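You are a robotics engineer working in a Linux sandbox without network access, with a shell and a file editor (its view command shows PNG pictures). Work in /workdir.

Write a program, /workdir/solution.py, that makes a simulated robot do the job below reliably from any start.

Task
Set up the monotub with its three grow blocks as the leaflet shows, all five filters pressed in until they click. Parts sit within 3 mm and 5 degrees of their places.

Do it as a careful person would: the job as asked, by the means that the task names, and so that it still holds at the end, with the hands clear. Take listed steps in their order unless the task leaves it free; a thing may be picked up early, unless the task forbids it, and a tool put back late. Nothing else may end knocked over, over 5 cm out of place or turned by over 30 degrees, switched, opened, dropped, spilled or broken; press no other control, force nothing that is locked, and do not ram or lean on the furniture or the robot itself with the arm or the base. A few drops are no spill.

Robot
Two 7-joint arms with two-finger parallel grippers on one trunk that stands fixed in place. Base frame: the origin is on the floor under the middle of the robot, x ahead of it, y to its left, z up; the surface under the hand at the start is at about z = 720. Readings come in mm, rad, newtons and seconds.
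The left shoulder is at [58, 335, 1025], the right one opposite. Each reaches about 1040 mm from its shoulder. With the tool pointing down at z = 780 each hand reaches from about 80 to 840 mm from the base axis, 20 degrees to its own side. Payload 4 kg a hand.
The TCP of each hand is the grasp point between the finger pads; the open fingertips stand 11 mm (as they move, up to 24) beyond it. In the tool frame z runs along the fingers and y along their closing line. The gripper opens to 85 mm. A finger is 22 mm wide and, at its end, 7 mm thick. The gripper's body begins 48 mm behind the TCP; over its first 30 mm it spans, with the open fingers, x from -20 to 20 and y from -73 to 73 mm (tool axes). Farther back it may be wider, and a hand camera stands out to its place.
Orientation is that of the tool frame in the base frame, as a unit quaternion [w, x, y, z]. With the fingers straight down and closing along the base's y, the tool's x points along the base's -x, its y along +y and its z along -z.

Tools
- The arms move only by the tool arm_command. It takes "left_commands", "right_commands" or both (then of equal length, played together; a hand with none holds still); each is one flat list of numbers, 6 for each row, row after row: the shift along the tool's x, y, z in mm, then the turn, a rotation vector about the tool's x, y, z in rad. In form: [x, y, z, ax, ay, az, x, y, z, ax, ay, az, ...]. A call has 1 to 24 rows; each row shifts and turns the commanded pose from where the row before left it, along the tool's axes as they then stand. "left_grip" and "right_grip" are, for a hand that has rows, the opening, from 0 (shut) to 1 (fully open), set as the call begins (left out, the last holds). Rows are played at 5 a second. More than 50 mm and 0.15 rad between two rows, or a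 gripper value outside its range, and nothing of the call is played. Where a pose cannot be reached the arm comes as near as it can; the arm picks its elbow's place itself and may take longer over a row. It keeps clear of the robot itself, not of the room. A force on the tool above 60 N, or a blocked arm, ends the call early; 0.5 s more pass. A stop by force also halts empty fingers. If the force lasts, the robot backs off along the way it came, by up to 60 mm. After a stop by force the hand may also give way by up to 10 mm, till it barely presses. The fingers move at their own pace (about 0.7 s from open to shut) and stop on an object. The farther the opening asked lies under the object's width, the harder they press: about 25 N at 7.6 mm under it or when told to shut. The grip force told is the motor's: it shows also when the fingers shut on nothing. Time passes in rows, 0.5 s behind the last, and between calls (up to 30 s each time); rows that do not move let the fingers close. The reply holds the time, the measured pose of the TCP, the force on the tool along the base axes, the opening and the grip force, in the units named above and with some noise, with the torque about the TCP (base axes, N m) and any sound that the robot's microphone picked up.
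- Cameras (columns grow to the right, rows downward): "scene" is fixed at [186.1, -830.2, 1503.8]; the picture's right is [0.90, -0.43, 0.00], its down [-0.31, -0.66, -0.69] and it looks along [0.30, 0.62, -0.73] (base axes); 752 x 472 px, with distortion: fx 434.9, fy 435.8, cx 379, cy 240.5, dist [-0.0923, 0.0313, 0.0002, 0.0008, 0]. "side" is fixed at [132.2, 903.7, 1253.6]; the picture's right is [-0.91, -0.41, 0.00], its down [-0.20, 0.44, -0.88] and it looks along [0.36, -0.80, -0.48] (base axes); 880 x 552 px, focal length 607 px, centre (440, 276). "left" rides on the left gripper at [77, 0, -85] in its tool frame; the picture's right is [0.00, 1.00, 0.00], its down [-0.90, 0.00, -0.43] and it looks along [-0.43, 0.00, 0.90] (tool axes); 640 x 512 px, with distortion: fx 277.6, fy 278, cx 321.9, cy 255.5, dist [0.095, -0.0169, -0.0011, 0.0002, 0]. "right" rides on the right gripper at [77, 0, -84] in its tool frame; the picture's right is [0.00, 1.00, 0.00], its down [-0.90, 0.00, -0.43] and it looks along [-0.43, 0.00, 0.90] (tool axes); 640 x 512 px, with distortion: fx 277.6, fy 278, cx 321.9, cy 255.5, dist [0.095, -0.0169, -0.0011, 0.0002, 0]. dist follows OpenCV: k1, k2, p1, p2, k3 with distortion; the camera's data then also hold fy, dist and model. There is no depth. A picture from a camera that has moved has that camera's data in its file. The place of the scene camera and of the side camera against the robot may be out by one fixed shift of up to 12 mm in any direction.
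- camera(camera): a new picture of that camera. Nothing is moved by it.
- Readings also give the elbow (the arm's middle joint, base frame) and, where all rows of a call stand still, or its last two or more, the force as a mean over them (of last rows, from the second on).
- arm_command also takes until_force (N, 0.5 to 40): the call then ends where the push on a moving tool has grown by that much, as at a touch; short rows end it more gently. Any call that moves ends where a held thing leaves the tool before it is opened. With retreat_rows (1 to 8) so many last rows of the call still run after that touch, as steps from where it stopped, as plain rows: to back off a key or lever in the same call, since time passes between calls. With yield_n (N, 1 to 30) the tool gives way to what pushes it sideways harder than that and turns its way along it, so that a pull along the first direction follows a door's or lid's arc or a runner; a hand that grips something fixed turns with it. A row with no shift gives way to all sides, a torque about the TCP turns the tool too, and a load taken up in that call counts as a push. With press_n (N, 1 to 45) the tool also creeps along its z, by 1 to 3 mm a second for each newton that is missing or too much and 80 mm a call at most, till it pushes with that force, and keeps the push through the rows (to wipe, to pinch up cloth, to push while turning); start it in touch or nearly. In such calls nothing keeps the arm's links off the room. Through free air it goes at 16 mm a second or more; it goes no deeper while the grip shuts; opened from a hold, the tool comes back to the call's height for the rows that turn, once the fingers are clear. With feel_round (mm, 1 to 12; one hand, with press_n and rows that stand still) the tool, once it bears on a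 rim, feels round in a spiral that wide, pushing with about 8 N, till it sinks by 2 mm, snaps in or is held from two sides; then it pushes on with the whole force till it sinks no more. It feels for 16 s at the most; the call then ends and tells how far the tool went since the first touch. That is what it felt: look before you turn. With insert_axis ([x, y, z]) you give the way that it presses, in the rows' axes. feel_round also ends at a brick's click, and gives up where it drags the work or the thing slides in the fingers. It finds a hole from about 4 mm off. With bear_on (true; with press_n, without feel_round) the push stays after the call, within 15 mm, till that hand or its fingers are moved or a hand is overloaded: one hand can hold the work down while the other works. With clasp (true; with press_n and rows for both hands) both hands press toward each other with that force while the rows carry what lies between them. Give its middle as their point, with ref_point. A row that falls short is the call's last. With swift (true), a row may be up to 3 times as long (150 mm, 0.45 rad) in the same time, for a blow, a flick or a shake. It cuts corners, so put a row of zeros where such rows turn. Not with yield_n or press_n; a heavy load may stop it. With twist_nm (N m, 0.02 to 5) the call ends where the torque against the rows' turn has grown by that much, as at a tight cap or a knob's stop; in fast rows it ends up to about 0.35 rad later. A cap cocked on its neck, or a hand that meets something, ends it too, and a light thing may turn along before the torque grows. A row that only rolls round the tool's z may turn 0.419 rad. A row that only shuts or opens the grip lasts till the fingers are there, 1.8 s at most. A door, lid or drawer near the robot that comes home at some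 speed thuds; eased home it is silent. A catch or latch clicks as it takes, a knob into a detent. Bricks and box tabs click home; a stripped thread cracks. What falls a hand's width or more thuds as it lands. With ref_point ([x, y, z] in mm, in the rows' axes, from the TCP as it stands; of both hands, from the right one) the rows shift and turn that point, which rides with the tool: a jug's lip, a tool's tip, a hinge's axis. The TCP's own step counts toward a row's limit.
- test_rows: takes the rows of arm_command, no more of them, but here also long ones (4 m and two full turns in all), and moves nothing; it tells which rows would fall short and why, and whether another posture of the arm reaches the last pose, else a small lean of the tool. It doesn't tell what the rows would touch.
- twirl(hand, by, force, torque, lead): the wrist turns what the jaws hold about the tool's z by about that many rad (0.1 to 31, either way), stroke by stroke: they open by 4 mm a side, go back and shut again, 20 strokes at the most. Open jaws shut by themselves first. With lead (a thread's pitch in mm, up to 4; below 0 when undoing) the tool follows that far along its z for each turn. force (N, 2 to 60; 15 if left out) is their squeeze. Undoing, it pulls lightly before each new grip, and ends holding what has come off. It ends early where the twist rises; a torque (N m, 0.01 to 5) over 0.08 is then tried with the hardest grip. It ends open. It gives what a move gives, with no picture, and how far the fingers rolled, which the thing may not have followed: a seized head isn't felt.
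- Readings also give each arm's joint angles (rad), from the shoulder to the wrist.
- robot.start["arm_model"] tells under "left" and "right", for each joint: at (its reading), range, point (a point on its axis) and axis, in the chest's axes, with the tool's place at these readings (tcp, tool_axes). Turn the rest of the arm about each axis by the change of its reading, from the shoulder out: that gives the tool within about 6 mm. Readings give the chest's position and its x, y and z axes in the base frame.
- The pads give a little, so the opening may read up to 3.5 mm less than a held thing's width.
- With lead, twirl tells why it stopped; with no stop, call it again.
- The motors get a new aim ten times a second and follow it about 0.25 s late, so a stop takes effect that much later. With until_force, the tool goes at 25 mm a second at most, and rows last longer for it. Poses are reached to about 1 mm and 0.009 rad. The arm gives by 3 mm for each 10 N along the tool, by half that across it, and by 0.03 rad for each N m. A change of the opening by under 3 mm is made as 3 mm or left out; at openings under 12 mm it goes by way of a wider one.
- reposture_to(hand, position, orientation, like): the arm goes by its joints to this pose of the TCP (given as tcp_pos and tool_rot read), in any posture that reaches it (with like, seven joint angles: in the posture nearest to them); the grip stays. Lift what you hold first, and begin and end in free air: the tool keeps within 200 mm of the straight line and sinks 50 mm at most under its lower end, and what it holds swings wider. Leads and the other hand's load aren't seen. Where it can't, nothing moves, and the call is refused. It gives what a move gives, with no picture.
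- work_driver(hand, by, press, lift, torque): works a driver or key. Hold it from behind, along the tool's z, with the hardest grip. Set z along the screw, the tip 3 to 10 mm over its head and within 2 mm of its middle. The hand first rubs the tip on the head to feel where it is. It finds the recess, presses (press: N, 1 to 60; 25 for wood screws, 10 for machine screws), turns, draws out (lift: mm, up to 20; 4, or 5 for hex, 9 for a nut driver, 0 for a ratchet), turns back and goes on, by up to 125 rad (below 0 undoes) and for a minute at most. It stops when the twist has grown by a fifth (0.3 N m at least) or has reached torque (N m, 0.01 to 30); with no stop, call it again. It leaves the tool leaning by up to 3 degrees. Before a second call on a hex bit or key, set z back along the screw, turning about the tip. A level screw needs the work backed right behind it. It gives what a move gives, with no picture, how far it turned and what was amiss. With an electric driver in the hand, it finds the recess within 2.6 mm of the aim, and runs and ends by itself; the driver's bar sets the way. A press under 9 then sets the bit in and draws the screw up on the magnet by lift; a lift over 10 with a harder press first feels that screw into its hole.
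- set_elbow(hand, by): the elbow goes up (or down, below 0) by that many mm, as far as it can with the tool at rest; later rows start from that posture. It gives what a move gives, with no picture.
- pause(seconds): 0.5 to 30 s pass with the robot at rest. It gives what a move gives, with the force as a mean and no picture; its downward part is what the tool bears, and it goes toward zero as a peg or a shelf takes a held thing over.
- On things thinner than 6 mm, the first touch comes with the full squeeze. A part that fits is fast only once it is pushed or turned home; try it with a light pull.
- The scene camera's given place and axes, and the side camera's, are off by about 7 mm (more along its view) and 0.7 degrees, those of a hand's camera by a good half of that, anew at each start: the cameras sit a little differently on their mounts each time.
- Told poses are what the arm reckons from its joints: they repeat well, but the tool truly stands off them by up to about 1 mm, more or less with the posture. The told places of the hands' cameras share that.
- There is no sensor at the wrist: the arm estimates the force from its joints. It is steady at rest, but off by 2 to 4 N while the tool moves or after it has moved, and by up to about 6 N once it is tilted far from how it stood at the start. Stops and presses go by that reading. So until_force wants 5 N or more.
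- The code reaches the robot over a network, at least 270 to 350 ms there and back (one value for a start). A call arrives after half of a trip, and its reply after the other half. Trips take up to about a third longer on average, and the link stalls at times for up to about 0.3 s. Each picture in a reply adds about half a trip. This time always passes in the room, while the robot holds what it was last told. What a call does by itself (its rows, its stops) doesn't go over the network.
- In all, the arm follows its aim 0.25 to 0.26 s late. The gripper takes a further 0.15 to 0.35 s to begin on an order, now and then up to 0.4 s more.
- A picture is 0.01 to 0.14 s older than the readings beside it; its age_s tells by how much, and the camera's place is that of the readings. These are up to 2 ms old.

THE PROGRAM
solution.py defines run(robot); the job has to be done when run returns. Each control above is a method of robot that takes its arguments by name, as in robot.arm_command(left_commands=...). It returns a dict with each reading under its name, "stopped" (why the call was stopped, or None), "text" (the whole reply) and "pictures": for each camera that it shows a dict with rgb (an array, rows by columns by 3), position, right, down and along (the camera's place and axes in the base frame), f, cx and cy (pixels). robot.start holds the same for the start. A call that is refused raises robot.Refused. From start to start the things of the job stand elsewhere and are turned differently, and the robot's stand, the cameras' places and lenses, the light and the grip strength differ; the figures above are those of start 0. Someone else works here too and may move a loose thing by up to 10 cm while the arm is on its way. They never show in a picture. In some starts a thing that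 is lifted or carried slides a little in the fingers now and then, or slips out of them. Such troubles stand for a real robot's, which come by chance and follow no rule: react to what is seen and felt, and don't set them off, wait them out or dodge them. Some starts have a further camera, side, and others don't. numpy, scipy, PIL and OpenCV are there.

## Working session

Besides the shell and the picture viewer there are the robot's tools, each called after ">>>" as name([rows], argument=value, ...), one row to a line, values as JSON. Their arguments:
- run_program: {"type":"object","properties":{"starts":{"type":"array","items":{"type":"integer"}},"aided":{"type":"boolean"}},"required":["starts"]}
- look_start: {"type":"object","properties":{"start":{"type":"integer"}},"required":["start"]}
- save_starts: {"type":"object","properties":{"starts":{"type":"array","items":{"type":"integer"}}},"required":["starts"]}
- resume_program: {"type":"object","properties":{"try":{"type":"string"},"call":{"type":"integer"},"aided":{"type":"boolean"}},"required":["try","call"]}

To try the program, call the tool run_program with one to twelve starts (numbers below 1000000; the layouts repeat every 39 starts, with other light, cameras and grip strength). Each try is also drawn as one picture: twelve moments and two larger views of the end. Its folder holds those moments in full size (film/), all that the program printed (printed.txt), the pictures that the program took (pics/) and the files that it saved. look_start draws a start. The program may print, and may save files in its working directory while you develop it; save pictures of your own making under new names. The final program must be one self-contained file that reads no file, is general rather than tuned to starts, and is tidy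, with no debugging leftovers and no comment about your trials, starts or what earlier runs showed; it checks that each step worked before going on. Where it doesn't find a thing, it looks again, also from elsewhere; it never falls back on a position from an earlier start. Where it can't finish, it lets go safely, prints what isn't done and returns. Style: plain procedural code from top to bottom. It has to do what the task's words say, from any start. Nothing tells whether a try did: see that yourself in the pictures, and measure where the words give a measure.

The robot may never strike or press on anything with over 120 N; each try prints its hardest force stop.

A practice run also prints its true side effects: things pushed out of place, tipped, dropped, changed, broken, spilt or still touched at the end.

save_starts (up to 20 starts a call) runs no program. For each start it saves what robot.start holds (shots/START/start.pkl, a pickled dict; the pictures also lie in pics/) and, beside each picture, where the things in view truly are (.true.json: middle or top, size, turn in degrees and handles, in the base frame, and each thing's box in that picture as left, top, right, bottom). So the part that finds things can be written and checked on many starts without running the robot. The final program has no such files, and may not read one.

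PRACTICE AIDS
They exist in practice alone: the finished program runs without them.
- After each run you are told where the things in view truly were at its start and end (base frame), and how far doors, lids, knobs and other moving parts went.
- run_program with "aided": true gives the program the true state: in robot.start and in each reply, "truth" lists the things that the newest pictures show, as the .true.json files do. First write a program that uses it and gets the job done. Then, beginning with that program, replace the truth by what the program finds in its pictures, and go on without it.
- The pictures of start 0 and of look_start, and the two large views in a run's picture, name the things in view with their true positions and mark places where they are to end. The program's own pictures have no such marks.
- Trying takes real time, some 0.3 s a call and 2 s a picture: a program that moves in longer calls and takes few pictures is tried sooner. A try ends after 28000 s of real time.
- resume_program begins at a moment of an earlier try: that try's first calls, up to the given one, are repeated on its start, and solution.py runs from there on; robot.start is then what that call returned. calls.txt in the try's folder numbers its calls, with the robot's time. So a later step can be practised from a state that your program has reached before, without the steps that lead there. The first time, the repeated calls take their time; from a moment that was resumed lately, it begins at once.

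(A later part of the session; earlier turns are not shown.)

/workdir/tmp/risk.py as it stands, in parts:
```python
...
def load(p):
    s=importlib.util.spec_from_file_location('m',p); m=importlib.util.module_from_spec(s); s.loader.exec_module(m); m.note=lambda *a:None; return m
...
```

```bash
cd /workdir && sed -n '/taking and putting/,$p' src/f_act.py
```

```text
# ---------------------------------------------------------------- taking and putting

def take(way):
    """Takes a thing as planned, looking at it on the way down. Tells False if it has been moved."""
    hand, thing, grip, outward = way.hand, way.thing, way.grip, way.take.exit.outward
    note('take', thing.kind.name, hand, tool_angles(hand, thing.pose @ way.take.tool).round(), round(way.cost, 1), way.take.opening)  #D
    park(OTHER[hand])
    reach(hand, shifted(thing.pose @ way.take.tool, EXIT * outward + 65 * UP), way.take.opening)
    if not stays(thing, look(hand)):
        return False
    go(hand, shifted(thing.pose @ way.take.tool, EXIT * outward), step=20, rest=2)
    if not stays(thing, look(hand)):
        return False
    arrived = creep(hand, thing.pose @ way.take.tool)
    if not stays(thing, look(hand)):
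        rise(hand, 0)
        return False
    expect(arrived, f'something is in the way at the {thing.kind.name}')
    excess = set_grip(hand, grip.width - 12) - grip.width
    note('width', width_of(hand))  #D
    most = {GRID.name: 12, BLOCK.name: 5}.get(thing.kind.name, 3)
    expect(-3.6 < excess < most, f'the fingers missed the {thing.kind.name}')
    in_wall = thing.kind is VENT and any(apart(KIT.tub.pose @ vent, thing.pose)[0] < 25 for vent in VENTS)
    outward = thing.pose[:3, 0] if in_wall else outward
    thing.grip, thing.width, thing.sought, BOT.held[hand] = grip.tool, grip.width, [], thing
    go(hand, shifted(BOT.tool[hand], EXIT * outward), step=8)
    expect(find_in_hand(thing, look(hand)), f'the {thing.kind.name} cannot be made out in the fingers')
    return True


def let_go(hand, way):
    """Opens a hand and draws it up, clear of what it held."""
    BOT.held[hand] = None
    set_grip(hand, way.opening)
    if way.seat.by_wall:
        target = parting(place_of(way.seat), BOT.tool[hand], width_of(hand))
        for _ in range(3):
            go(hand, halfway(BOT.tool[hand], target), step=1.5)
        go(hand, target, step=1)
    go(hand, shifted(BOT.tool[hand], 40 * way_out(BOT.tool[hand])), step=10)


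def set_aside(hand, *seats):
    """Sets the held thing down on the table, on one of some seats or else wherever it can, from a little
    higher if the fingers are in the way. Tells whether its pose is sure."""
    thing = BOT.held[hand]
    choices = chain([seats], resting_seats(thing, 300, (0, 6, 12)))
    way = next(filter(None, (plan_put(hand, thing, some, thing.grip, thing.width) for some in choices)), None)
    expect(way, f'there is no room to set the {thing.kind.name} down')
    goal = KIT.table.pose @ way.local
    note('aside', show(goal), tool_angles(hand, goal @ thing.grip).round(), round(way.cost, 1))  #D
    reach(hand, raised(goal, 35) @ thing.grip)
    seen = find_in_hand(thing, look(hand))
    arrived = creep(hand, goal @ thing.grip, step=3)
    let_go(hand, way)
    thing.pose = goal
    return seen and arrived and max(apart(way.seat.lean, at())) < 3


def aim(hand, seats, offset):
    """Brings the held thing to an offset from the best of its seats, and looks at both. Returns the way."""
    thing = BOT.held[hand]
    big = thing.kind.radius > 100
    for _ in range(4):
        way = plan_put(hand, thing, seats, thing.grip, thing.width)
        expect(way, f'the {thing.kind.name} cannot be put in its place as it is held')
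        held = place_of(way.seat) @ offset @ inv(way.seat.local) @ way.local
        reach(hand, raised(held, way.seat.entry + 20) @ thing.grip)
        view, tub, grip = look(hand), KIT.tub.pose, thing.grip
        still = stays(KIT.top, watch(OTHER[hand]) if big else view)
        expect(find_in_hand(thing, view), f'the {thing.kind.name} cannot be made out in the fingers')
        follow(hand)
        if still and apart(grip, thing.grip)[1] < 3:
            if thing.kind is BLOCK:
                settle(KIT.tub, fit_filled_tub(view).pose)
                note('FILLED', show(inv(tub) @ KIT.tub.pose))  #D
            if big and apart(tub, KIT.tub.pose)[0] < 2.5:
                settle(KIT.tub, halfway(tub, KIT.tub.pose))
            note('put', thing.kind.name, tool_angles(hand, way.seat.base.pose @ way.local @ thing.grip).round(), round(way.cost, 1))  #D
            return way
        park(OTHER[hand])
    raise Setback('things do not keep still')


def lower(hand, goal, entry):
    """Lowers the held thing from the height entry to a pose. Tells whether it got there."""
    thing = BOT.held[hand]
    if entry > 50:
        go(hand, raised(goal, entry) @ thing.grip, step=10)
        if not creep(hand, raised(goal, 20) @ thing.grip):
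            return False
        find_in_hand(thing, look(hand))
        entry = 16
    go(hand, raised(goal, entry) @ thing.grip, step=10)
    close_in(hand, raised(goal, entry) @ thing.grip)
    if creep(hand, raised(goal, 2.5) @ thing.grip, step=3) and not BOT.reply['stopped']:
        close_in(hand, raised(goal, 2.5) @ thing.grip)
        creep(hand, goal @ thing.grip, step=1)
    note('lowered', show(inv(goal) @ thing.pose), force_on(hand))  #D
    return thing.pose[2, 3] - goal[2, 3] < 3.5


def press(shifts):
    """Pushes on in small steps till there is a click, then eases off. Tells whether it clicked."""
    hand = list(shifts)[0]
    before, steps = force_on(hand), 0

    def push():
        return (before - force_on(hand)) @ unit(shifts[hand])
    while 'snap' not in BOT.heard and steps < 22 and push() < 34:
        nudge(shifts)
        steps += 1
    note('pressed', steps, BOT.heard, [force_on(h) for h in shifts])  #D
    while push() > 2 and steps > 0:
        back = min(max(int(push() / 5), 1), steps)
        nudge({name: -back * shift for name, shift in shifts.items()})
        steps -= back
    follow(hand)
    return 'snap' in BOT.heard


def put_in(hand, seats):
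    """Lowers the held thing into one of its seats; the fan filter is pressed home."""
    thing = BOT.held[hand]
    for _ in range(3):
        way = aim(hand, seats, at())
        goal, BOT.heard = way.seat.base.pose @ way.local, ''
        if thing.kind is CAP:
            done = thing.clicked = lower(hand, raised(goal, 2.5), way.seat.entry) and press({hand: -1.2 * UP})
        else:
            done = lower(hand, goal, way.seat.entry)
        if done:
            let_go(hand, way)
            thing.pose = place_of(way.seat)
            return
        go(hand, raised(goal, way.seat.entry) @ thing.grip, step=12)
    expect(False, f'the {thing.kind.name} does not go into its place')


def brace(hand, grip):
    """Pinches a wall of the tub. Tells False if the tub has been moved."""
    reach(hand, raised(KIT.tub.pose @ grip, 60), 30)
    if not stays(KIT.tub, look(hand)):
        return False
    expect(creep(hand, raised(KIT.tub.pose @ grip, 35), KIT.tub.pose @ grip), 'something is in the way at the wall')
    expect(0.8 < set_grip(hand, 0) < 6, 'the fingers missed the wall')
    return True


def unbrace(hand):
    set_grip(hand, width_of(hand) + 18)
    rise(hand, 0)
    park(hand)


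def pull_tub(way):
    """Pulls the tub along the table by one of its walls."""
    note('PULL', way.hand, way.shift.round())  #D
    park(OTHER[way.hand])
    if brace(way.hand, way.tool):
        KIT.pulled, before = True, BOT.tool[way.hand]
        creep(way.hand, shifted(before, way.shift), step=2, force=25)
        settle(KIT.tub, shifted(KIT.tub.pose, (BOT.tool[way.hand] - before)[:3, 3] * (1, 1, 0)))
        expect(locate(KIT.tub, [look(way.hand)]), 'the tub is not where it was pulled')
        unbrace(way.hand)


def enter_vent(hand, goal):
    """Brings the held filter's stem into a vent and presses it home. Tells whether it clicked."""
    thing, outward = BOT.held[hand], goal[:3, 0]
    before, nearly, home = (shifted(goal, gap * outward) @ thing.grip for gap in (NEARLY + 12, NEARLY, 1))

    def gap():
        return (thing.pose - goal)[:3, 3] @ outward
    go(hand, raised(before, 60), step=20)
    expect(creep(hand, before, nearly) or creep(hand, nearly), 'something is in the way at the vent')
    go(hand, nearly)
    BOT.heard = ''
    if not creep(hand, home, step=1.5):
        note('again', show(inv(goal) @ thing.pose), force_on(hand))  #D
        creep(hand, home, step=1, force=10)
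    note('entered', show(inv(goal) @ thing.pose), force_on(hand))  #D
    if gap() > 8.5:
        send({hand: []}, 4, press_n=10, feel_round=4, insert_axis=(-outward @ BOT.tool[hand][:3, :3]).tolist())
        follow(hand)
        note('felt', show(inv(goal) @ thing.pose), force_on(hand), BOT.reply['text'][:300])  #D
    if gap() < 8.5 and press({hand: -1.2 * outward, OTHER[hand]: 1.2 * outward}):
        return True
    creep(hand, shifted(BOT.tool[hand], 35 * outward), step=3, force=20)
    return gap() < 12


def push_in(hand, seats):
    """Pushes the held filter into a vent till it clicks, while the other hand holds the tub."""
    thing, helper = BOT.held[hand], OTHER[hand]
    for _ in range(3):
        way = aim(hand, seats, at(55) if thing.grip[0, 0] < 0 else at(10, 0, 45))
        if not brace(helper, way.brace.tool):
            park(helper)
            continue
        view = look(hand)
        expect(locate(KIT.tub, [view]) and find_in_hand(thing, view), 'the filter or its vent cannot be seen')
        goal = KIT.tub.pose @ way.local
        thing.clicked = enter_vent(hand, goal)
        if thing.clicked:
            BOT.held[hand], thing.pose = None, goal
            set_grip(hand, way.opening)
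            go(hand, shifted(BOT.tool[hand], 12 * goal[:3, 0]), step=12)
        go(hand, raised(shifted(goal, 40 * goal[:3, 0]), 30) @ thing.grip, step=12)
        unbrace(helper)
        if thing.clicked:
            return
    expect(False, 'the vent filter does not click')


def look_at_seat(hand, thing):
    """Measures a thing that has been let go in its seat, and what it sits on."""
    go(hand, raised(BOT.tool[hand], 125 if thing.kind.radius > 50 else 25), opening=OPEN)
    view, before = look(hand), KIT.top.pose
    if thing.kind is not LID:
        expect(locate(KIT.top, [view]), 'the tub is not where it was')
    if thing.kind is BLOCK:
        measure_contents(view)
    pose = thing.pose = KIT.top.pose @ inv(before) @ thing.pose
    result = fit_thing(thing, pose, [view], PERCHED)
    note('SITS', thing.kind.name, show(inv(pose) @ result.pose), round(result.share, 2), result.count)  #D
    expect(result.share > thing.kind.sure - 0.1, f'the {thing.kind.name} is not where it was put')
    if thing.kind is not VENT and abs(result.pose - pose)[2, 3] < 4.5 and tilt_of(result.pose) < 4:
        result = fit_thing(thing, pose, [view])
        note('LEVEL', thing.kind.name, show(inv(pose) @ result.pose), round(result.share, 2), result.count)  #D
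    thing.pose = result.pose


def seated(thing, seat):
    """Whether a thing is in a seat. A filter must have clicked, and then sits fast."""
    kind, error = thing.kind, inv(place_of(seat)) @ likest(thing.kind, thing.pose, place_of(seat))
    shift = carry(error, kind.middle) - kind.middle
    if thing.placed or kind is VENT or kind is CAP:
        return (thing.placed or thing.clicked) and norm(shift) < 6
    askew = apart(error, at())[1] if kind.period else tilt_of(error)
    slack = {GRID.name: 1.9, BLOCK.name: 2.4, LID.name: 2.2}.get(kind.name, 4)    # the others are held by their holes
    return norm(shift[:2]) < slack and abs(shift[2]) < 3 and askew < 3.5


# ---------------------------------------------------------------- the job

def free_hands():
    """Takes the empty hands out of the way, and sets down what the others hold."""
    for hand in HANDS:
        if not BOT.held[hand] and apart(BOT.tool[hand], PARKED[hand])[0] > 20:
            set_grip(hand, width_of(hand) + 16)
            rise(hand, 1000)
            park(hand)
    for hand in HANDS:
        if BOT.held[hand]:
            set_aside(hand)


def sitter(kind, seats):
    """The part of a kind that is in one of some seats, and from now on counts as placed, or None."""
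    for thing, seat in product(KIT.things, seats):
        if thing.kind is kind and seated(thing, seat):
            thing.pose, thing.placed = likest(kind, thing.pose, place_of(seat)), True
            return thing
    return None


def bring(kind, seats):
    """Brings a part of a kind into one of some seats, or does what is needed before that."""
    things = loose_ones(kind)
    pull = things and kind is VENT and not KIT.pulled and plan_pull(things[0], seats)
    if pull:
        pull_tub(pull)
        return
    way = plan_step(things, seats)
    for thing in things:
        thing.doubtful = not way
    expect(way, f'no {kind.name} is found that can be brought to its place')
    hand, thing, tool = way.hand, way.thing, way.thing.pose @ way.take.tool
    try:
        if not take(way):
            return
        if way.put.seat.base is KIT.table:
            fallen = tilt_of(likest(kind, thing.pose, at())) > 45
            thing.doubtful = not set_aside(hand, way.put.seat) or fallen
            return
        (push_in if kind is VENT else put_in)(hand, seats)
        look_at_seat(hand, thing)
    except Setback:
        thing.doubtful = True
        thing.failed += [(hand, tool)] if known(thing) else []
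        raise


def install(kind, seats):
    """Sees to it that a part of a kind is in one of some seats, trying again where something goes wrong."""
    upset = False
    for _ in range(12):
        try:
            if upset or any(thing.doubtful for thing in loose_ones()):
                free_hands()
                survey()
            upset = False
            if not sitter(kind, seats):
                bring(kind, seats)
            if sitter(kind, seats):
                return sitter(kind, seats)
        except Setback as setback:
            print(f'Looking again, as {setback}.')
            upset = True
    raise Setback(f'the {kind.name} could not be put in its place')


def blocks_stay():
    """Looks into the tub. Tells whether its blocks are still in their seats; those that are not count as loose."""
    blocks = [thing for thing in KIT.things if thing.kind is BLOCK]
    target, heights = carry(KIT.tub.pose, (0, 0, 70)), terrain(130)
    post = cheapest(post for hand in HANDS for post in posts_for(hand, target, target + (-40, 0, 280), heights))
    if post:
        park(OTHER[post.hand])
        travel(post.hand, post.tool, OPEN)
        view = look(post.hand)
        locate(KIT.tub, [view])
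        measure_contents(view)
        for block in blocks:
            result = fit_thing(block, block.pose, [view], PERCHED)
            distance, angle = apart(block.pose, result.pose)
            block.doubtful = result.share < BLOCK.sure - 0.15 or distance > 5 or angle > 4
            error = min(apart(block.pose, place_of(block_seats(x)[0]))[0] for x in POCKETS)
            note('CHECK', round(error, 2), round(result.share, 2), result.count)  #D
            block.placed = error < 2.7 and not block.doubtful
    return all(block.placed for block in blocks)


def fill_tub():
    """The steps before the lid. The middle block goes in first, so that its weight holds the grid in place."""
    install(GRID, [seat_of(KIT.tub, at(z=4), 135)])
    for x in POCKETS:
        install(BLOCK, block_seats(x))
    for vent in sorted(VENTS, key=lambda vent: -(KIT.tub.pose @ vent)[0, 3]):
        install(VENT, vent_seats(vent))


def assemble():
    """The steps of the leaflet, in its order."""
    fill_tub()
    if not blocks_stay():
        fill_tub()
    KIT.top = install(LID, [seat_of(KIT.tub, at(z=120) @ rz(yaw), 18) for yaw in (0, 180)])
    install(NOZZLE, [seat_of(KIT.top, at(*NOZZLE_HOLE, 5), 22)])
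    install(GAUGE, [seat_of(KIT.top, at(*GAUGE_HOLE, 6), 22)])
    fan = install(FAN, [seat_of(KIT.top, at(*FAN_HOLE, 14), 18)])
    install(CAP, [seat_of(fan, at(z=18), 16)])


def clear_away():
    """Leaves the hands empty and out of the way. A thing that finds no room is set down where it is."""
    try:
        free_hands()
    except Setback:
        for hand in HANDS:
            if BOT.held[hand]:
                move({hand: [raised(BOT.tool[hand], TABLE - BOT.tool[hand][2, 3])]}, step=5, until_force=6)
                set_grip(hand, width_of(hand) + 16)
                move({hand: [raised(BOT.tool[hand], 120)]})


def begin(robot):
    BOT.robot, BOT.tool, BOT.heard = robot, {}, ''
    BOT.gain = {hand: np.ones(3) for hand in HANDS}
    BOT.mount = {hand: MOUNT for hand in HANDS}
    BOT.held = {hand: None for hand in HANDS}
    keep(robot.start)
    unknown = at(*WHOLE_TABLE[0], -2000)
    KIT.things = [Record(kind=kind, pose=unknown, last=unknown, placed=kind is TUB, clicked=False, doubtful=False,
                         examined=False, sought=[], failed=[]) for kind in PARTS]
    KIT.tub, KIT.top, KIT.grid = KIT.things[0], KIT.things[0], KIT.things[2]
    KIT.table = Record(pose=at(z=TABLE))
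    KIT.area, KIT.tours, KIT.pulled = np.array([[(1, 0, 0, -900)]]), 0, False


def run(robot):
    begin(robot)
    try:
        first_survey()
        assemble()
    except Setback as setback:
        print(f'Stopping, as {setback}.')
    clear_away()
    undone = [thing.kind.name for thing in loose_ones()]
    print('Not in place: ' + ', '.join(undone) + '.' if undone else 'The monotub is set up.')
```

```bash
cd /workdir && ./build.sh && sed -n '/looking over the table/,/taking and putting/p' src/f_act.py && cat src/d_track.py
```

```text
2050 solution.py
# ---------------------------------------------------------------- looking over the table

def tour():
    """Pictures of the whole table from above, each time from other places."""
    shift = np.array([(0, 0, 0), (-70, 60, -30), (50, -40, 20)][KIT.tours % 3])
    KIT.tours += 1
    views = []
    for hand in HANDS:
        unflip(hand)
        if BOT.tool[hand][2, 3] < 980:
            park(hand)
    for place, pitch in (((560, 480, 1150), 5), ((430, 340, 1120), 12), ((720, 270, 1150), 30)):
        move({hand: [viewpoint((place + shift) * (1, SIDE[hand], 1), 180, pitch)] for hand in HANDS}, opening=OPEN)
        views += [look(hand) for hand in HANDS]
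    for hand in HANDS:
        post = viewpoint(((560, 90, 1170) + shift) * (1, SIDE[hand], 1), 90 * SIDE[hand], 20)
        move({hand: [post], OTHER[hand]: [PARKED[OTHER[hand]]]})
        views.append(look(hand))
    return views


def views_round(place, radius):
    """Close pictures, from four sides, of something at a place."""
    views, distance, heights = [], 70 + 0.85 * radius, terrain(130)
    for side in spokes(4, 0.5):
        eye = place + distance * np.r_[side, 1.5]
        post = cheapest([post for hand in HANDS for post in posts_for(hand, place, eye, heights)],
                        lambda post: 5 * (views != [] and post.hand != views[-1].hand))
        if post:
            park(OTHER[post.hand])
            travel(post.hand, post.tool, OPEN)
            views.append(look(post.hand))
    return views


def examine(thing, overview):
    """Finds a thing that may have fallen, wherever and however it lies."""
    for place in sightings(thing, overview):
        thing.sought.append(place)
        views = views_round(place, thing.kind.radius)
        result = len(views) > 1 and fit_fallen(thing, views, place)
        if result and result.share > thing.kind.sure - 0.12:
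            settle(thing, result.pose)
            if tilt_of(thing.pose) < 5 and thing.pose[2, 3] < TABLE + 3:
                thing.pose = at(*thing.pose[:2, 3], TABLE) @ rz(heading(thing.pose[:3, 0]))
            thing.examined = True
            note('EXAMINED', thing.kind.name, show(thing.pose), round(result.share, 2))  #D
            return


def find_all(views, things):
    """Finds things again, or anew where they stand upright. Loose ones that are not found are lost."""
    for thing in things:
        if not (known(thing) and locate(thing, views)):
            result = search(thing, views, *WHOLE_TABLE)
            if result:
                settle(thing, result.pose)
            elif not thing.placed:
                lose(thing)


def survey():
    """Looks for everything on the table again, closely for the things that are in doubt or not found."""
    views = tour()
    for thing in loose_ones():
        if thing.doubtful:
            lose(thing)
    find_all(views, [KIT.top] + list(filter(known, loose_ones())))
    for thing in loose_ones():
        if not known(thing):
            examine(thing, views)
        thing.doubtful = False


def first_survey():
    """Calibrates the hand cameras on the fingers and the things, and finds the things."""
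    views = [view_of(hand, BOT.robot.start['pictures'][hand]) for hand in HANDS] + tour()
    for view in views[2:4]:
        find_pads(view)
    calibrate(views, [], (3, 2, 2))
    unsure = [thing for thing in KIT.things if thing.kind.radius > 50]
    for attempt in range(4):
        if attempt > 1:
            views += tour()
        for thing in unsure:
            lose(thing)
        find_all(views, unsure)
        calibrate(views, list(filter(known, KIT.things)), (7, 5, 4, 3, 2, 2, 1.5))
        unsure = [thing for thing in KIT.things if fit_thing(thing, thing.pose, views).share < thing.kind.sure - 0.03]
        note('UNSURE', attempt, [thing.kind.name for thing in unsure if attempt or known(thing)])  #D
        if not unsure:
            break
    expect(known(KIT.tub), 'the tub cannot be found')
    found = list(filter(known, KIT.things))
    feet = np.concatenate([carry(thing.pose, thing.kind.edges[:, 0])[:, :2] for thing in found])
    KIT.area = np.insert(ConvexHull(feet).equations, 2, 0, axis=1)[None]
    patterns = [speckles(thing.pose, views, solids_of(found, thing)) for thing in found if thing.kind is BLOCK]
    KIT.speckles = [pattern for pattern in patterns if pattern is not None]
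    note('survey', [(t.kind.name, show(t.pose)) for t in KIT.things], [show(inv(MOUNT) @ BOT.mount[h]) for h in HANDS])  #D


def stays(thing, view):
    """Finds a thing again, from higher up if need be. Tells whether it still is where it was."""
    hand, before = view.hand, thing.pose
    share = locate(thing, [view])
    sure = share > thing.kind.sure - (0.15 if tilt_of(before) > 45 else 0.08 * (apart(before, thing.pose)[0] < 1.5))
    if not sure:
        rise(hand, 1080)
        least = 0 if thing.placed or thing.examined else thing.kind.sure
        expect(locate(thing, [look(hand)]) > least, f'the {thing.kind.name} is not as it was')
    distance, angle = apart(before, thing.pose)
    if distance > 8 or (angle > 6 and thing.kind.period):
        return False
    return sure or (go(hand, drawn_out(hand, view.tool)) and creep(hand, view.tool))


def watch(hand):
    """A picture of the tub's rim, best from a corner, past the big part that the other hand holds over it."""
    posts, heights, target = [], terrain(130), carry(KIT.tub.pose, (0, 0, 60))
    for side in spokes(24):
        for post in posts_for(hand, target, carry(KIT.tub.pose, (*300 * side, 290)), heights):
            post.cost += 12 * (side[0] ** 2 - side[1] ** 2) ** 2
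            posts.append(post)
    post = cheapest(posts, lambda post: crowding(hand, post.tool, BOT.tool[OTHER[hand]]))
    expect(post, 'there is no place to watch the tub from')
    travel(hand, post.tool, OPEN)
    return look(hand)


# ---------------------------------------------------------------- taking and putting
# ---------------------------------------------------------------- keeping track of the things
# A thing has a kind and a pose. It counts as placed once it belongs to the tub and moves with it.
# The play of a fit is given along and about three axes: those of the base, or of the tool for GRIPPED.

WHOLE_TABLE = (620, -40), (400, 820)    # its middle, and how far it reaches from there
RESTING = [10, 10, 0.01, 0.005, 0.005, 10]
FLOATING = [10, 10, 3, 0.005, 0.005, 10]
PERCHED = [5, 5, 2, 2, 2, 5]
FALLEN = [5, 5, 5, 5, 5, 5]
GRIPPED = [5, 0.5, 5, 1.5, 8, 1.5]


def known(thing):
    return thing.pose[2, 3] > 0


def lose(thing):
    """Puts a thing far under the place where it was last known to be."""
    if known(thing):
        thing.last, thing.pose = thing.pose, at(*thing.pose[:2, 3], -2000)


def loose_ones(*kinds):
    """The things that are not yet placed; with kinds, those of them that are known and of these kinds."""
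    loose = [thing for thing in KIT.things if not thing.placed]
    return [thing for thing in loose if known(thing) and any(thing.kind is kind for kind in kinds)] if kinds else loose


def company(thing):
    """The things that move as one with a thing."""
    return [other for other in KIT.things if other.placed] if thing.placed else [thing]


def fit_thing(thing, pose, views, play=RESTING):
    others = np.r_[solids_of(KIT.things, *company(thing)),
                   moved_solids(pose @ inv(thing.pose), solids_of(company(thing), thing))]
    return fit(thing.kind, pose, views, others, leeway(at(), pose, play))


def search(thing, views, middle, half):
    """The best fit of a thing that stands upright in an area, away from the others of its kind, or None."""
    level = thing.pose[2, 3] if thing.placed and thing is not KIT.tub else TABLE
    twins = [carry(other.pose, other.kind.middle) for other in KIT.things
             if other.kind is thing.kind and other is not thing]
    best = None
    for pose, score in candidates(thing.kind, views, middle, half, level, 3 + len(twins)):
        if score < 0.2 or any(norm(carry(pose, thing.kind.middle) - twin) < 30 for twin in twins):
            continue
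        step = {VENT.name: 30, LID.name: 180}.get(thing.kind.name, 360)
        for yaw in range(0, 360, step):
            result = fit_thing(thing, pose @ rz(yaw), views)
            result.merit = result.share + score
            if result.merit > (best.merit if best else 0.8) and result.share > 0.35:
                best = result
    note('search', thing.kind.name, best and (show(best.pose), round(best.share, 2), round(best.merit, 2), best.count))  #D
    return best


def likest(kind, pose, other):
    """Of the poses in which a part looks as it does at a pose, the most upright and nearest to another."""
    return min((pose @ like for like in kind.likenesses), key=lambda new: 100 * tilt_of(new) + apart(new, other)[1])


def settle(thing, pose):
    """Gives a thing a new pose, and takes its company along."""
    change = likest(thing.kind, pose, thing.pose) @ inv(thing.pose)
    for other in company(thing):
        other.pose = change @ other.pose


def trim(thing, view):
    """Corrects the height of a camera on its mount by a big thing under it, whose own height is known."""
    result = fit_thing(thing, thing.pose, [view], FLOATING)
    if result.share > 0.72 and result.count > 150 and view.tool[2, 3] < 1000 and camera_of(view)[2, 2] < -0.72:
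        error = np.clip((result.pose - thing.pose)[2, 3], -1.6, 1.6)
        note('trim', view.hand, round(error, 2), round(result.share, 2), result.count)  #D
        BOT.mount[view.hand] = inv(view.tool) @ raised(camera_of(view), -error / 2)


def fit_near(thing, views, enough=0.8):
    """The fit of a thing at its place or, if that is not good enough, a clearly better one from round about."""
    fits = [fit_thing(thing, thing.pose, views)]
    fits += [fit_thing(thing, shifted(thing.pose, (*3.5 * side, 0)), views) for side in spokes(8)
             if fits[0].share < enough]
    return max(fits, key=lambda some: some.share - min(apart(some.pose, thing.pose)[0], 5) / 100)


def fit_filled_tub(view):
    """Fits the tub together with what is in it, for a view that shows little of its rim."""
    parts = [(inv(KIT.tub.pose) @ thing.pose, thing.kind) for thing in company(KIT.tub)]
    whole = Record(middle=TUB.middle, edges=np.concatenate([moved_edges(pose, kind.edges) for pose, kind in parts]),
                   solids=np.concatenate([moved_solids(pose, kind.solids) for pose, kind in parts[1:]]))
    return fit(whole, KIT.tub.pose, [view], solids_of(loose_ones()), leeway(at(), KIT.tub.pose, RESTING))


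def measure_contents(view):
    """Measures anew where the grid and the blocks are that have been placed in the tub."""
    for thing in company(KIT.tub):
        if thing.kind is GRID or thing.kind is BLOCK:
            thing.pose = fit_near(thing, [view], 0.9).pose
            note('CONTENT', thing.kind.name, show(inv(KIT.tub.pose) @ thing.pose))  #D


def locate(thing, views):
    """Finds a thing again at or near its place. Returns the share of its edges that bear it out, 0 if too few."""
    result = fit_near(thing, views)
    note('locate', thing.kind.name, show(inv(thing.pose) @ result.pose), round(result.share, 2), result.count)  #D
    if result.share < thing.kind.sure + 0.05 and tilt_of(thing.pose) < 5:
        other = search(thing, views, thing.pose[:2, 3], (130, 130))
        if other and other.share > result.share:
            result = other
    if result.share < 0.4:
        return 0
    settle(thing, result.pose)
    if thing is KIT.top and len(views) == 1:
        trim(thing, views[0])
        settle(thing, fit_thing(thing, thing.pose, views).pose)
    return result.share


def find_in_hand(thing, view):
    """Finds how a held thing sits in the fingers, where it may have slid or swung. Tells whether it did."""
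    def attempt(pose, *reaches):
        return fit(thing.kind, pose, [view], solids_of([]), leeway(view.tool, pose, GRIPPED), *reaches)
    result = attempt(view.tool @ inv(thing.grip))
    if result.share < thing.kind.sure + 0.03:
        slides = [at(x, 0, z) @ about((0, 0, 10), ry(angle))
                  for x, z, angle in product((-6, 0, 6), (0, 6, 12, 18), range(-40, 41, 8))]
        rough = [attempt(view.tool @ slide @ inv(thing.grip), (5, 3, 2)) for slide in slides]
        rough.sort(key=lambda some: -some.share)
        slid = max((attempt(some.pose) for some in rough[:5]), key=lambda some: some.share)
        result = slid if slid.share > result.share + 0.1 else result
    note('in hand', thing.kind.name, show(inv(view.tool) @ result.pose @ thing.grip), round(result.share, 2), result.count)  #D
    if result.share < thing.kind.sure - 0.15:
        return False
    thing.pose, thing.grip = result.pose, inv(result.pose) @ view.tool
    return True


def on_edge(kind):
    """What the pictures show of a small part that stands on its edge."""
    half = kind.edges[:, 0, 1].max()
    return Record(radius=kind.radius, period=180, middle=half * UP,
                  patches=[(kind.patches[0][0], [half], slab(kind.middle[2], 0.9 * half))])


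def sightings(thing, views):
    """The likeliest places for the middle of a lost thing, at any height; less so where it was sought in vain."""
    others, found, places = solids_of(KIT.things, thing), [], []
    kinds = [thing.kind] if thing.kind.radius > 50 else [thing.kind, on_edge(thing.kind)]
    for kind, level in product(kinds, range(0, 140, 33)):
        for pose, score in candidates(kind, views, *WHOLE_TABLE, TABLE + level, 15):
            outside = max(distances(pose[None, :3, 3], KIT.area)[0], 0)
            score -= norm((pose - thing.pose)[:2, 3]) / 1200 + level / 2000 + outside / 300
            score -= sum(norm(pose[:2, 3] - place[:2]) < 45 for place in thing.sought) / 8
            found.append((score, carry(pose, kind.middle)))
    for _, place in sorted(found, key=lambda some: -some[0]):
        if distances(place[None], others)[0] > 0 and all(norm((place - other)[:2]) > 45 for other in places):
            places.append(place)
    note('sightings', [(round(float(a), 2), b.round()) for a, b in sorted(found, key=lambda some: -some[0])[:6]], np.round(places[:3]).tolist())  #D
    return places[:3]


def fit_fallen(thing, views, place):
    """The best fit, in any attitude, of a thing near a place. A block's top is told by its speckles."""
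    others, fits, starts = solids_of(KIT.things, thing), [], list(tumbles(thing.kind, views, place))
    if norm(carry(thing.last, thing.kind.middle) - place) < 45:
        starts.append((thing.last, max(score for _, score in starts)))
    for (pose, score), yaw in product(starts, (0, 180) if thing.kind is LID else (0,)):
        result = fit_thing(thing, pose @ rz(yaw), views, FALLEN)
        result.merit = result.share + score / 2
        if distances(carry(result.pose, thing.kind.middle[None]), others)[0] > 0:
            fits.append(result)
        note('tumble', show(result.pose), round(result.share, 2), round(float(score), 2))  #D
    fallen = max(fits, key=lambda result: result.merit, default=None)
    upright = search(thing, views, place[:2], (60, 60))
    best = max(filter(None, (fallen, upright)), key=lambda result: result.share, default=None)
    if best and thing.kind is BLOCK:
        fits = [fit_thing(thing, best.pose @ about(BLOCK.middle, ry(roll) @ rz(yaw)), views, FALLEN)
                for roll, yaw in product(range(0, 360, 90), (0, 180))]
        for result in fits:
            pattern = speckles(result.pose, views, others)
            match = 0.35 if pattern is None else max([0] + [pattern @ other for other in KIT.speckles])
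            result.merit = result.share + match / 2
            note('speckles', show(result.pose), round(result.share, 2), pattern is not None and (np.array(KIT.speckles) @ pattern).round(2))  #D
        best = max(fits, key=lambda result: result.merit - tilt_of(result.pose) / 1e4)
    return best
```

>>> run_program(starts=[262,265,266], aided=true)

```text
start 262: the program ran to its end; ended at 973 s after 479 calls; force stops 0; side effects: none; picture: runs/040_start262/film.png
truly, at the start (base frame, mm): monotub middle [563.0, 6.0, 785.0], turned -118.0 degrees; drain grid middle [907.0, 263.0, 740.0], turned -15.0 degrees; grow block middle [504.0, 549.0, 750.0], turned -62.0 degrees; grow block middle [505.0, 406.0, 750.0], turned -90.0 degrees; grow block middle [495.0, 323.0, 750.0], turned 101.0 degrees; monotub lid middle [739.0, -346.0, 740.0], turned -90.0 degrees; humidity gauge middle [566.0, -346.0, 733.0], turned 51.0 degrees; mist nozzle middle [422.0, -289.0, 742.0], turned 53.0 degrees; air fan middle [582.0, -498.0, 732.0], turned -17.0 degrees; vent filter middle [507.0, 227.0, 738.0], turned -2.0 degrees; vent filter middle [577.0, 212.0, 738.0], turned -31.0 degrees; vent filter middle [500.0, -264.0, 738.0], turned -55.0 degrees; vent filter middle [577.0, -258.0, 738.0], turned -50.0 degrees; fan filter middle [472.0, -377.0, 729.0], turned -75.0 degrees
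truly, at the end (base frame, mm): monotub middle [565.0, 9.0, 785.0], turned -118.0 degrees; drain grid middle [567.0, 9.0, 744.0], turned -118.0 degrees; grow block middle [529.0, -63.0, 762.0], turned -118.0 degrees; grow block middle [605.0, 82.0, 762.0], turned -117.0 degrees; grow block middle [567.0, 9.0, 762.0], turned 62.0 degrees; monotub lid middle [565.0, 10.0, 860.0], turned -118.0 degrees; humidity gauge middle [644.0, 69.0, 859.0], turned 158.0 degrees; mist nozzle middle [562.0, 112.0, 867.0], turned 89.0 degrees; air fan middle [526.0, -64.0, 866.0], turned 63.0 degrees; vent filter middle [600.0, 170.0, 812.0], turned 150.0 degrees; vent filter middle [679.0, 128.0, 812.0], turned -27.0 degrees; vent filter middle [531.0, -151.0, 812.0], turned 152.0 degrees; vent filter middle [452.0, -109.0, 812.0], turned 152.0 degrees; fan filter middle [526.0, -64.0, 881.0], turned 16.0 degrees
Looking again, as the humidity gauge slipped out of the fingers.
The monotub is set up.
cpu 103.4 calls 479

start 265: the program ran to its end; ended at 957 s after 483 calls; force stops 0; side effects: none; picture: runs/040_start265/film.png
truly, at the start (base frame, mm): monotub middle [574.0, -39.0, 785.0], turned -108.0 degrees; drain grid middle [776.0, 367.0, 740.0], turned -115.0 degrees; grow block middle [525.0, 468.0, 750.0], turned -75.0 degrees; grow block middle [509.0, 338.0, 750.0], turned -110.0 degrees; grow block middle [383.0, 234.0, 750.0], turned 5.0 degrees; monotub lid middle [691.0, -409.0, 740.0], turned -91.0 degrees; humidity gauge middle [406.0, -428.0, 733.0], turned -97.0 degrees; mist nozzle middle [541.0, -509.0, 742.0], turned -86.0 degrees; air fan middle [433.0, -526.0, 732.0], turned 77.0 degrees; vent filter middle [458.0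, 223.0, 738.0], turned -40.0 degrees; vent filter middle [551.0, 183.0, 738.0], turned -2.0 degrees; vent filter middle [440.0, -254.0, 738.0], turned -17.0 degrees; vent filter middle [433.0, -307.0, 738.0], turned -45.0 degrees; fan filter middle [490.0, -410.0, 729.0], turned -104.0 degrees
truly, at the end (base frame, mm): monotub middle [636.0, -55.0, 785.0], turned -108.0 degrees; drain grid middle [635.0, -55.0, 744.0], turned -108.0 degrees; grow block middle [611.0, -133.0, 762.0], turned -107.0 degrees; grow block middle [661.0, 23.0, 762.0], turned -109.0 degrees; grow block middle [637.0, -56.0, 762.0], turned 72.0 degrees; monotub lid middle [636.0, -56.0, 860.0], turned -108.0 degrees; humidity gauge middle [703.0, 15.0, 859.0], turned 37.0 degrees; mist nozzle middle [615.0, 43.0, 867.0], turned 21.0 degrees; air fan middle [610.0, -137.0, 866.0], turned -108.0 degrees; vent filter middle [642.0, 109.0, 812.0], turned 154.0 degrees; vent filter middle [727.0, 82.0, 812.0], turned 162.0 degrees; vent filter middle [631.0, -219.0, 812.0], turned -18.0 degrees; vent filter middle [545.0, -192.0, 812.0], turned -17.0 degrees; fan filter middle [610.0, -137.0, 881.0], turned 60.0 degrees
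Looking again, as the lid slipped out of the fingers.
The monotub is set up.
cpu 109.0 calls 483

start 266: the program ran to its end; ended at 917 s after 453 calls; force stops 0; side effects: none; picture: runs/040_start266/film.png
truly, at the start (base frame, mm): monotub middle [550.0, 0.0, 785.0], turned -90.0 degrees; drain grid middle [876.0, 361.0, 740.0], turned -94.0 degrees; grow block middle [589.0, 525.0, 750.0], turned 166.0 degrees; grow block middle [556.0, 377.0, 750.0], turned 64.0 degrees; grow block middle [767.0, 112.0, 750.0], turned -29.0 degrees; monotub lid middle [727.0, -337.0, 740.0], turned -92.0 degrees; humidity gauge middle [465.0, -392.0, 733.0], turned 86.0 degrees; mist nozzle middle [576.0, -618.0, 742.0], turned -163.0 degrees; air fan middle [689.0, -572.0, 732.0], turned 112.0 degrees; vent filter middle [463.0, 251.0, 738.0], turned -10.0 degrees; vent filter middle [692.0, 219.0, 738.0], turned -42.0 degrees; vent filter middle [453.0, -246.0, 738.0], turned -8.0 degrees; vent filter middle [541.0, -200.0, 738.0], turned -25.0 degrees; fan filter middle [549.0, -345.0, 729.0], turned -36.0 degrees
truly, at the end (base frame, mm): monotub middle [552.0, 1.0, 785.0], turned -90.0 degrees; drain grid middle [552.0, -1.0, 744.0], turned -90.0 degrees; grow block middle [553.0, -83.0, 762.0], turned 90.0 degrees; grow block middle [552.0, 83.0, 762.0], turned 91.0 degrees; grow block middle [551.0, -1.0, 762.0], turned -90.0 degrees; monotub lid middle [553.0, 0.0, 860.0], turned -90.0 degrees; humidity gauge middle [595.0, 89.0, 859.0], turned 68.0 degrees; mist nozzle middle [503.0, 88.0, 867.0], turned -148.0 degrees; air fan middle [553.0, -84.0, 866.0], turned -90.0 degrees; vent filter middle [507.0, 159.0, 812.0], turned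 1.0 degrees; vent filter middle [597.0, 159.0, 812.0], turned 0.0 degrees; vent filter middle [508.0, -157.0, 812.0], turned 4.0 degrees; vent filter middle [598.0, -157.0, 812.0], turned 1.0 degrees; fan filter middle [553.0, -84.0, 881.0], turned 144.0 degrees
The monotub is set up.
cpu 100.5 calls 453
```

```bash
cd /workdir && ls runs/039_start265/pics | head -5; ls runs/039_start265/pics | wc -l; cat runs/039_start265/pics/$(ls runs/039_start265/pics | grep json | sed -n 20p); echo; python3 - <<'EOF'
import json,glob,os
for s in (265,266):
    print(s)
    fs=sorted(glob.glob(f'runs/039_start{s}/pics/*.json'))
    out=[]
    for f in fs:
        j=json.load(open(f))
        p=j.get('position') or j.get('pos')
        out.append((os.path.basename(f)[:-5],[round(v) for v in p]))
    # tours: camera z>1100
    print([o for o in out if o[1][2]>1110][:60])
EOF
cat devlog.py | head -90
```

```text
000_left.json
000_left.png
000_right.json
000_right.png
000_scene.json
280
{"position": [634.8, -14.3, 1036.1], "right": [-0.3146, -0.9492, 0.0039], "down": [-0.9236, 0.307, 0.2298], "along": [-0.2194, 0.0686, -0.9732], "f": 277.6, "cx": 321.9, "cy": 255.5, "fy": 278.0, "dist": [0.095, -0.0169, -0.0011, 0.0002, 0], "model": "radial", "age_s": 0.042}
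265
[('000_scene', [12, -1509, 1788]), ('000_side', [-41, -853, 1201]), ('004_left', [559, 481, 1149]), ('005_right', [560, -480, 1150]), ('007_left', [429, 341, 1119]), ('008_right', [429, -341, 1119]), ('011_left', [720, 272, 1150]), ('012_right', [720, -269, 1151]), ('014_left', [560, 91, 1170]), ('017_right', [559, -90, 1168]), ('319_left', [489, 540, 1120]), ('320_right', [490, -541, 1119]), ('325_left', [650, 332, 1121]), ('326_right', [650, -330, 1120]), ('328_left', [490, 151, 1139]), ('330_right', [491, -151, 1140]), ('355_right', [572, -194, 1164]), ('379_left', [609, 442, 1170]), ('380_right', [609, -439, 1170]), ('382_left', [479, 301, 1140]), ('383_right', [479, -302, 1140]), ('385_left', [771, 232, 1170]), ('386_right', [770, -229, 1168]), ('388_left', [608, 51, 1189]), ('391_right', [610, -50, 1190]), ('471_right', [649, -60, 1140])]
266
[('000_left', [404, 252, 1135]), ('000_right', [404, -255, 1161]), ('000_scene', [1465, -91, 1532]), ('000_side', [52, -1232, 1412]), ('004_left', [560, 480, 1150]), ('005_right', [560, -481, 1149]), ('007_left', [429, 340, 1119]), ('008_right', [430, -341, 1119]), ('011_left', [720, 269, 1149]), ('012_right', [719, -268, 1151]), ('015_left', [560, 90, 1170]), ('017_right', [562, -91, 1168]), ('319_left', [490, 541, 1119]), ('320_right', [490, -540, 1120]), ('325_left', [649, 329, 1121]), ('326_right', [651, -330, 1122]), ('328_left', [489, 150, 1139]), ('330_right', [492, -151, 1138]), ('394_left', [609, 440, 1170]), ('395_right', [610, -440, 1170]), ('397_left', [478, 301, 1140]), ('398_right', [478, -302, 1140]), ('400_left', [770, 229, 1170]), ('401_right', [770, -229, 1170]), ('403_left', [609, 51, 1190]), ('405_right', [608, -49, 1190]), ('505_right', [625, -1, 1133])]


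# ---- development logging (not part of the final program) ----
_run = run
import warnings; warnings.filterwarnings('ignore', message='Gimbal')
_LOG = []
_OUT = []
def show(T):
    return '(%.1f %.1f %.1f | %.1f %.1f %.1f)' % (*T[:3, 3], *Rotation.from_matrix(T[:3, :3]).as_euler('xyz', degrees=True))
def note(*a):
    if not _OUT: _OUT.append(open('log.txt', 'w', buffering=1))
    print(len(_LOG) - 1, 't%.0f' % BOT.reply['t'], *[str(x).replace('np.float64', '') for x in a], file=_OUT[0])
def run(robot):
    import pickle, traceback, time
    log = _LOG
    del log[:]
    def strip(r):
        d = {k: v for k, v in r.items() if k != 'pictures'}
        d['pictures'] = {c: {a: b for a, b in p.items() if a != 'rgb'} for c, p in r.get('pictures', {}).items()}
        if hasattr(KIT, 'things'):
            d['state'] = ([(t.kind.name, t.pose.copy(), t.placed) for t in KIT.things], dict(BOT.mount))
        return d
    class W:
        Refused = robot.Refused
        start = robot.start
        def __getattr__(self, name):
            f = getattr(robot, name)
            def g(**kw):
                try:
                    r = f(**kw)
                except robot.Refused as e:
                    log.append((name, kw, {'refused': str(e), 'pictures': {}}))
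                    raise
                log.append((name, kw, strip(r)))
                if r.get('truth'): globals()['TRUTH'] = r['truth']
                if r.get('heard') and r['heard'] != 'snap': note('HEARD', r['heard'])
                return r
            return g
    log.append(('start', {}, strip(robot.start)))
    globals()['TRUTH'] = robot.start.get('truth')
    try:
        _run(W())
        if robot.start.get('truth'):
            for c in ('scene', 'side'):
                try: W().camera(camera=c)
                except robot.Refused: pass
    except Exception:
        print(traceback.format_exc()[-200:]); note(traceback.format_exc())
    finally:
        print('cpu', round(time.process_time(), 1), 'calls', len(log) - 1)
        pickle.dump(log, open('log.pkl', 'wb'))
```

```bash
cd /workdir && python3 - <<'EOF'
import glob,os
from PIL import Image, ImageDraw
for s,a,b in ((265,290,380),(266,290,395)):
    fs=[f for f in sorted(glob.glob(f'runs/039_start{s}/pics/*.png')) if a<=int(os.path.basename(f)[:3])<=b]
    print(s,[os.path.basename(f)[:-4] for f in fs])
EOF
```

```text
265 ['313_right', '319_left', '320_right', '322_left', '323_right', '325_left', '326_right', '328_left', '330_right', '333_right', '335_right', '337_right', '340_right', '342_right', '344_right', '346_right', '349_right', '351_right', '355_right', '359_left', '362_right', '373_right', '379_left', '380_right']
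266 ['312_right', '319_left', '320_right', '322_left', '323_right', '325_left', '326_right', '328_left', '330_right', '333_right', '335_right', '337_right', '339_right', '341_right', '343_right', '346_right', '348_right', '351_left', '353_left', '355_left', '357_left', '362_right', '364_right', '366_right', '369_right', '372_right', '374_left', '378_right', '387_right', '394_left', '395_right']
```

```bash
cd /workdir && ls runs/039_start265/pics | grep png | sed -n 60,80p | tr '\n' ' '; ls runs/039_start266/pics | grep png | sed -n 60,80p | tr '\n' ' '; python3 - <<'EOF'
import glob,os
from PIL import Image, ImageDraw
fs=['runs/039_start265/pics/313_right.png','runs/039_start266/pics/312_right.png','runs/039_start265/pics/373_right.png','runs/039_start266/pics/387_right.png']
W=Image.new('RGB',(1280,1024))
for i,f in enumerate(fs):
    im=Image.open(f).convert('RGB'); ImageDraw.Draw(im).text((4,4),f,fill=(255,255,0)); W.paste(im,(640*(i%2),512*(i//2)))
W.save('tmp/v.png')
EOF
```

```text
269_right.png 272_right.png 274_right.png 277_left.png 280_right.png 313_right.png 319_left.png 320_right.png 322_left.png 323_right.png 325_left.png 326_right.png 328_left.png 330_right.png 333_right.png 335_right.png 337_right.png 340_right.png 342_right.png 344_right.png 346_right.png 269_right.png 272_right.png 274_right.png 276_left.png 280_right.png 312_right.png 319_left.png 320_right.png 322_left.png 323_right.png 325_left.png 326_right.png 328_left.png 330_right.png 333_right.png 335_right.png 337_right.png 339_right.png 341_right.png 343_right.png 346_right.png 
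```

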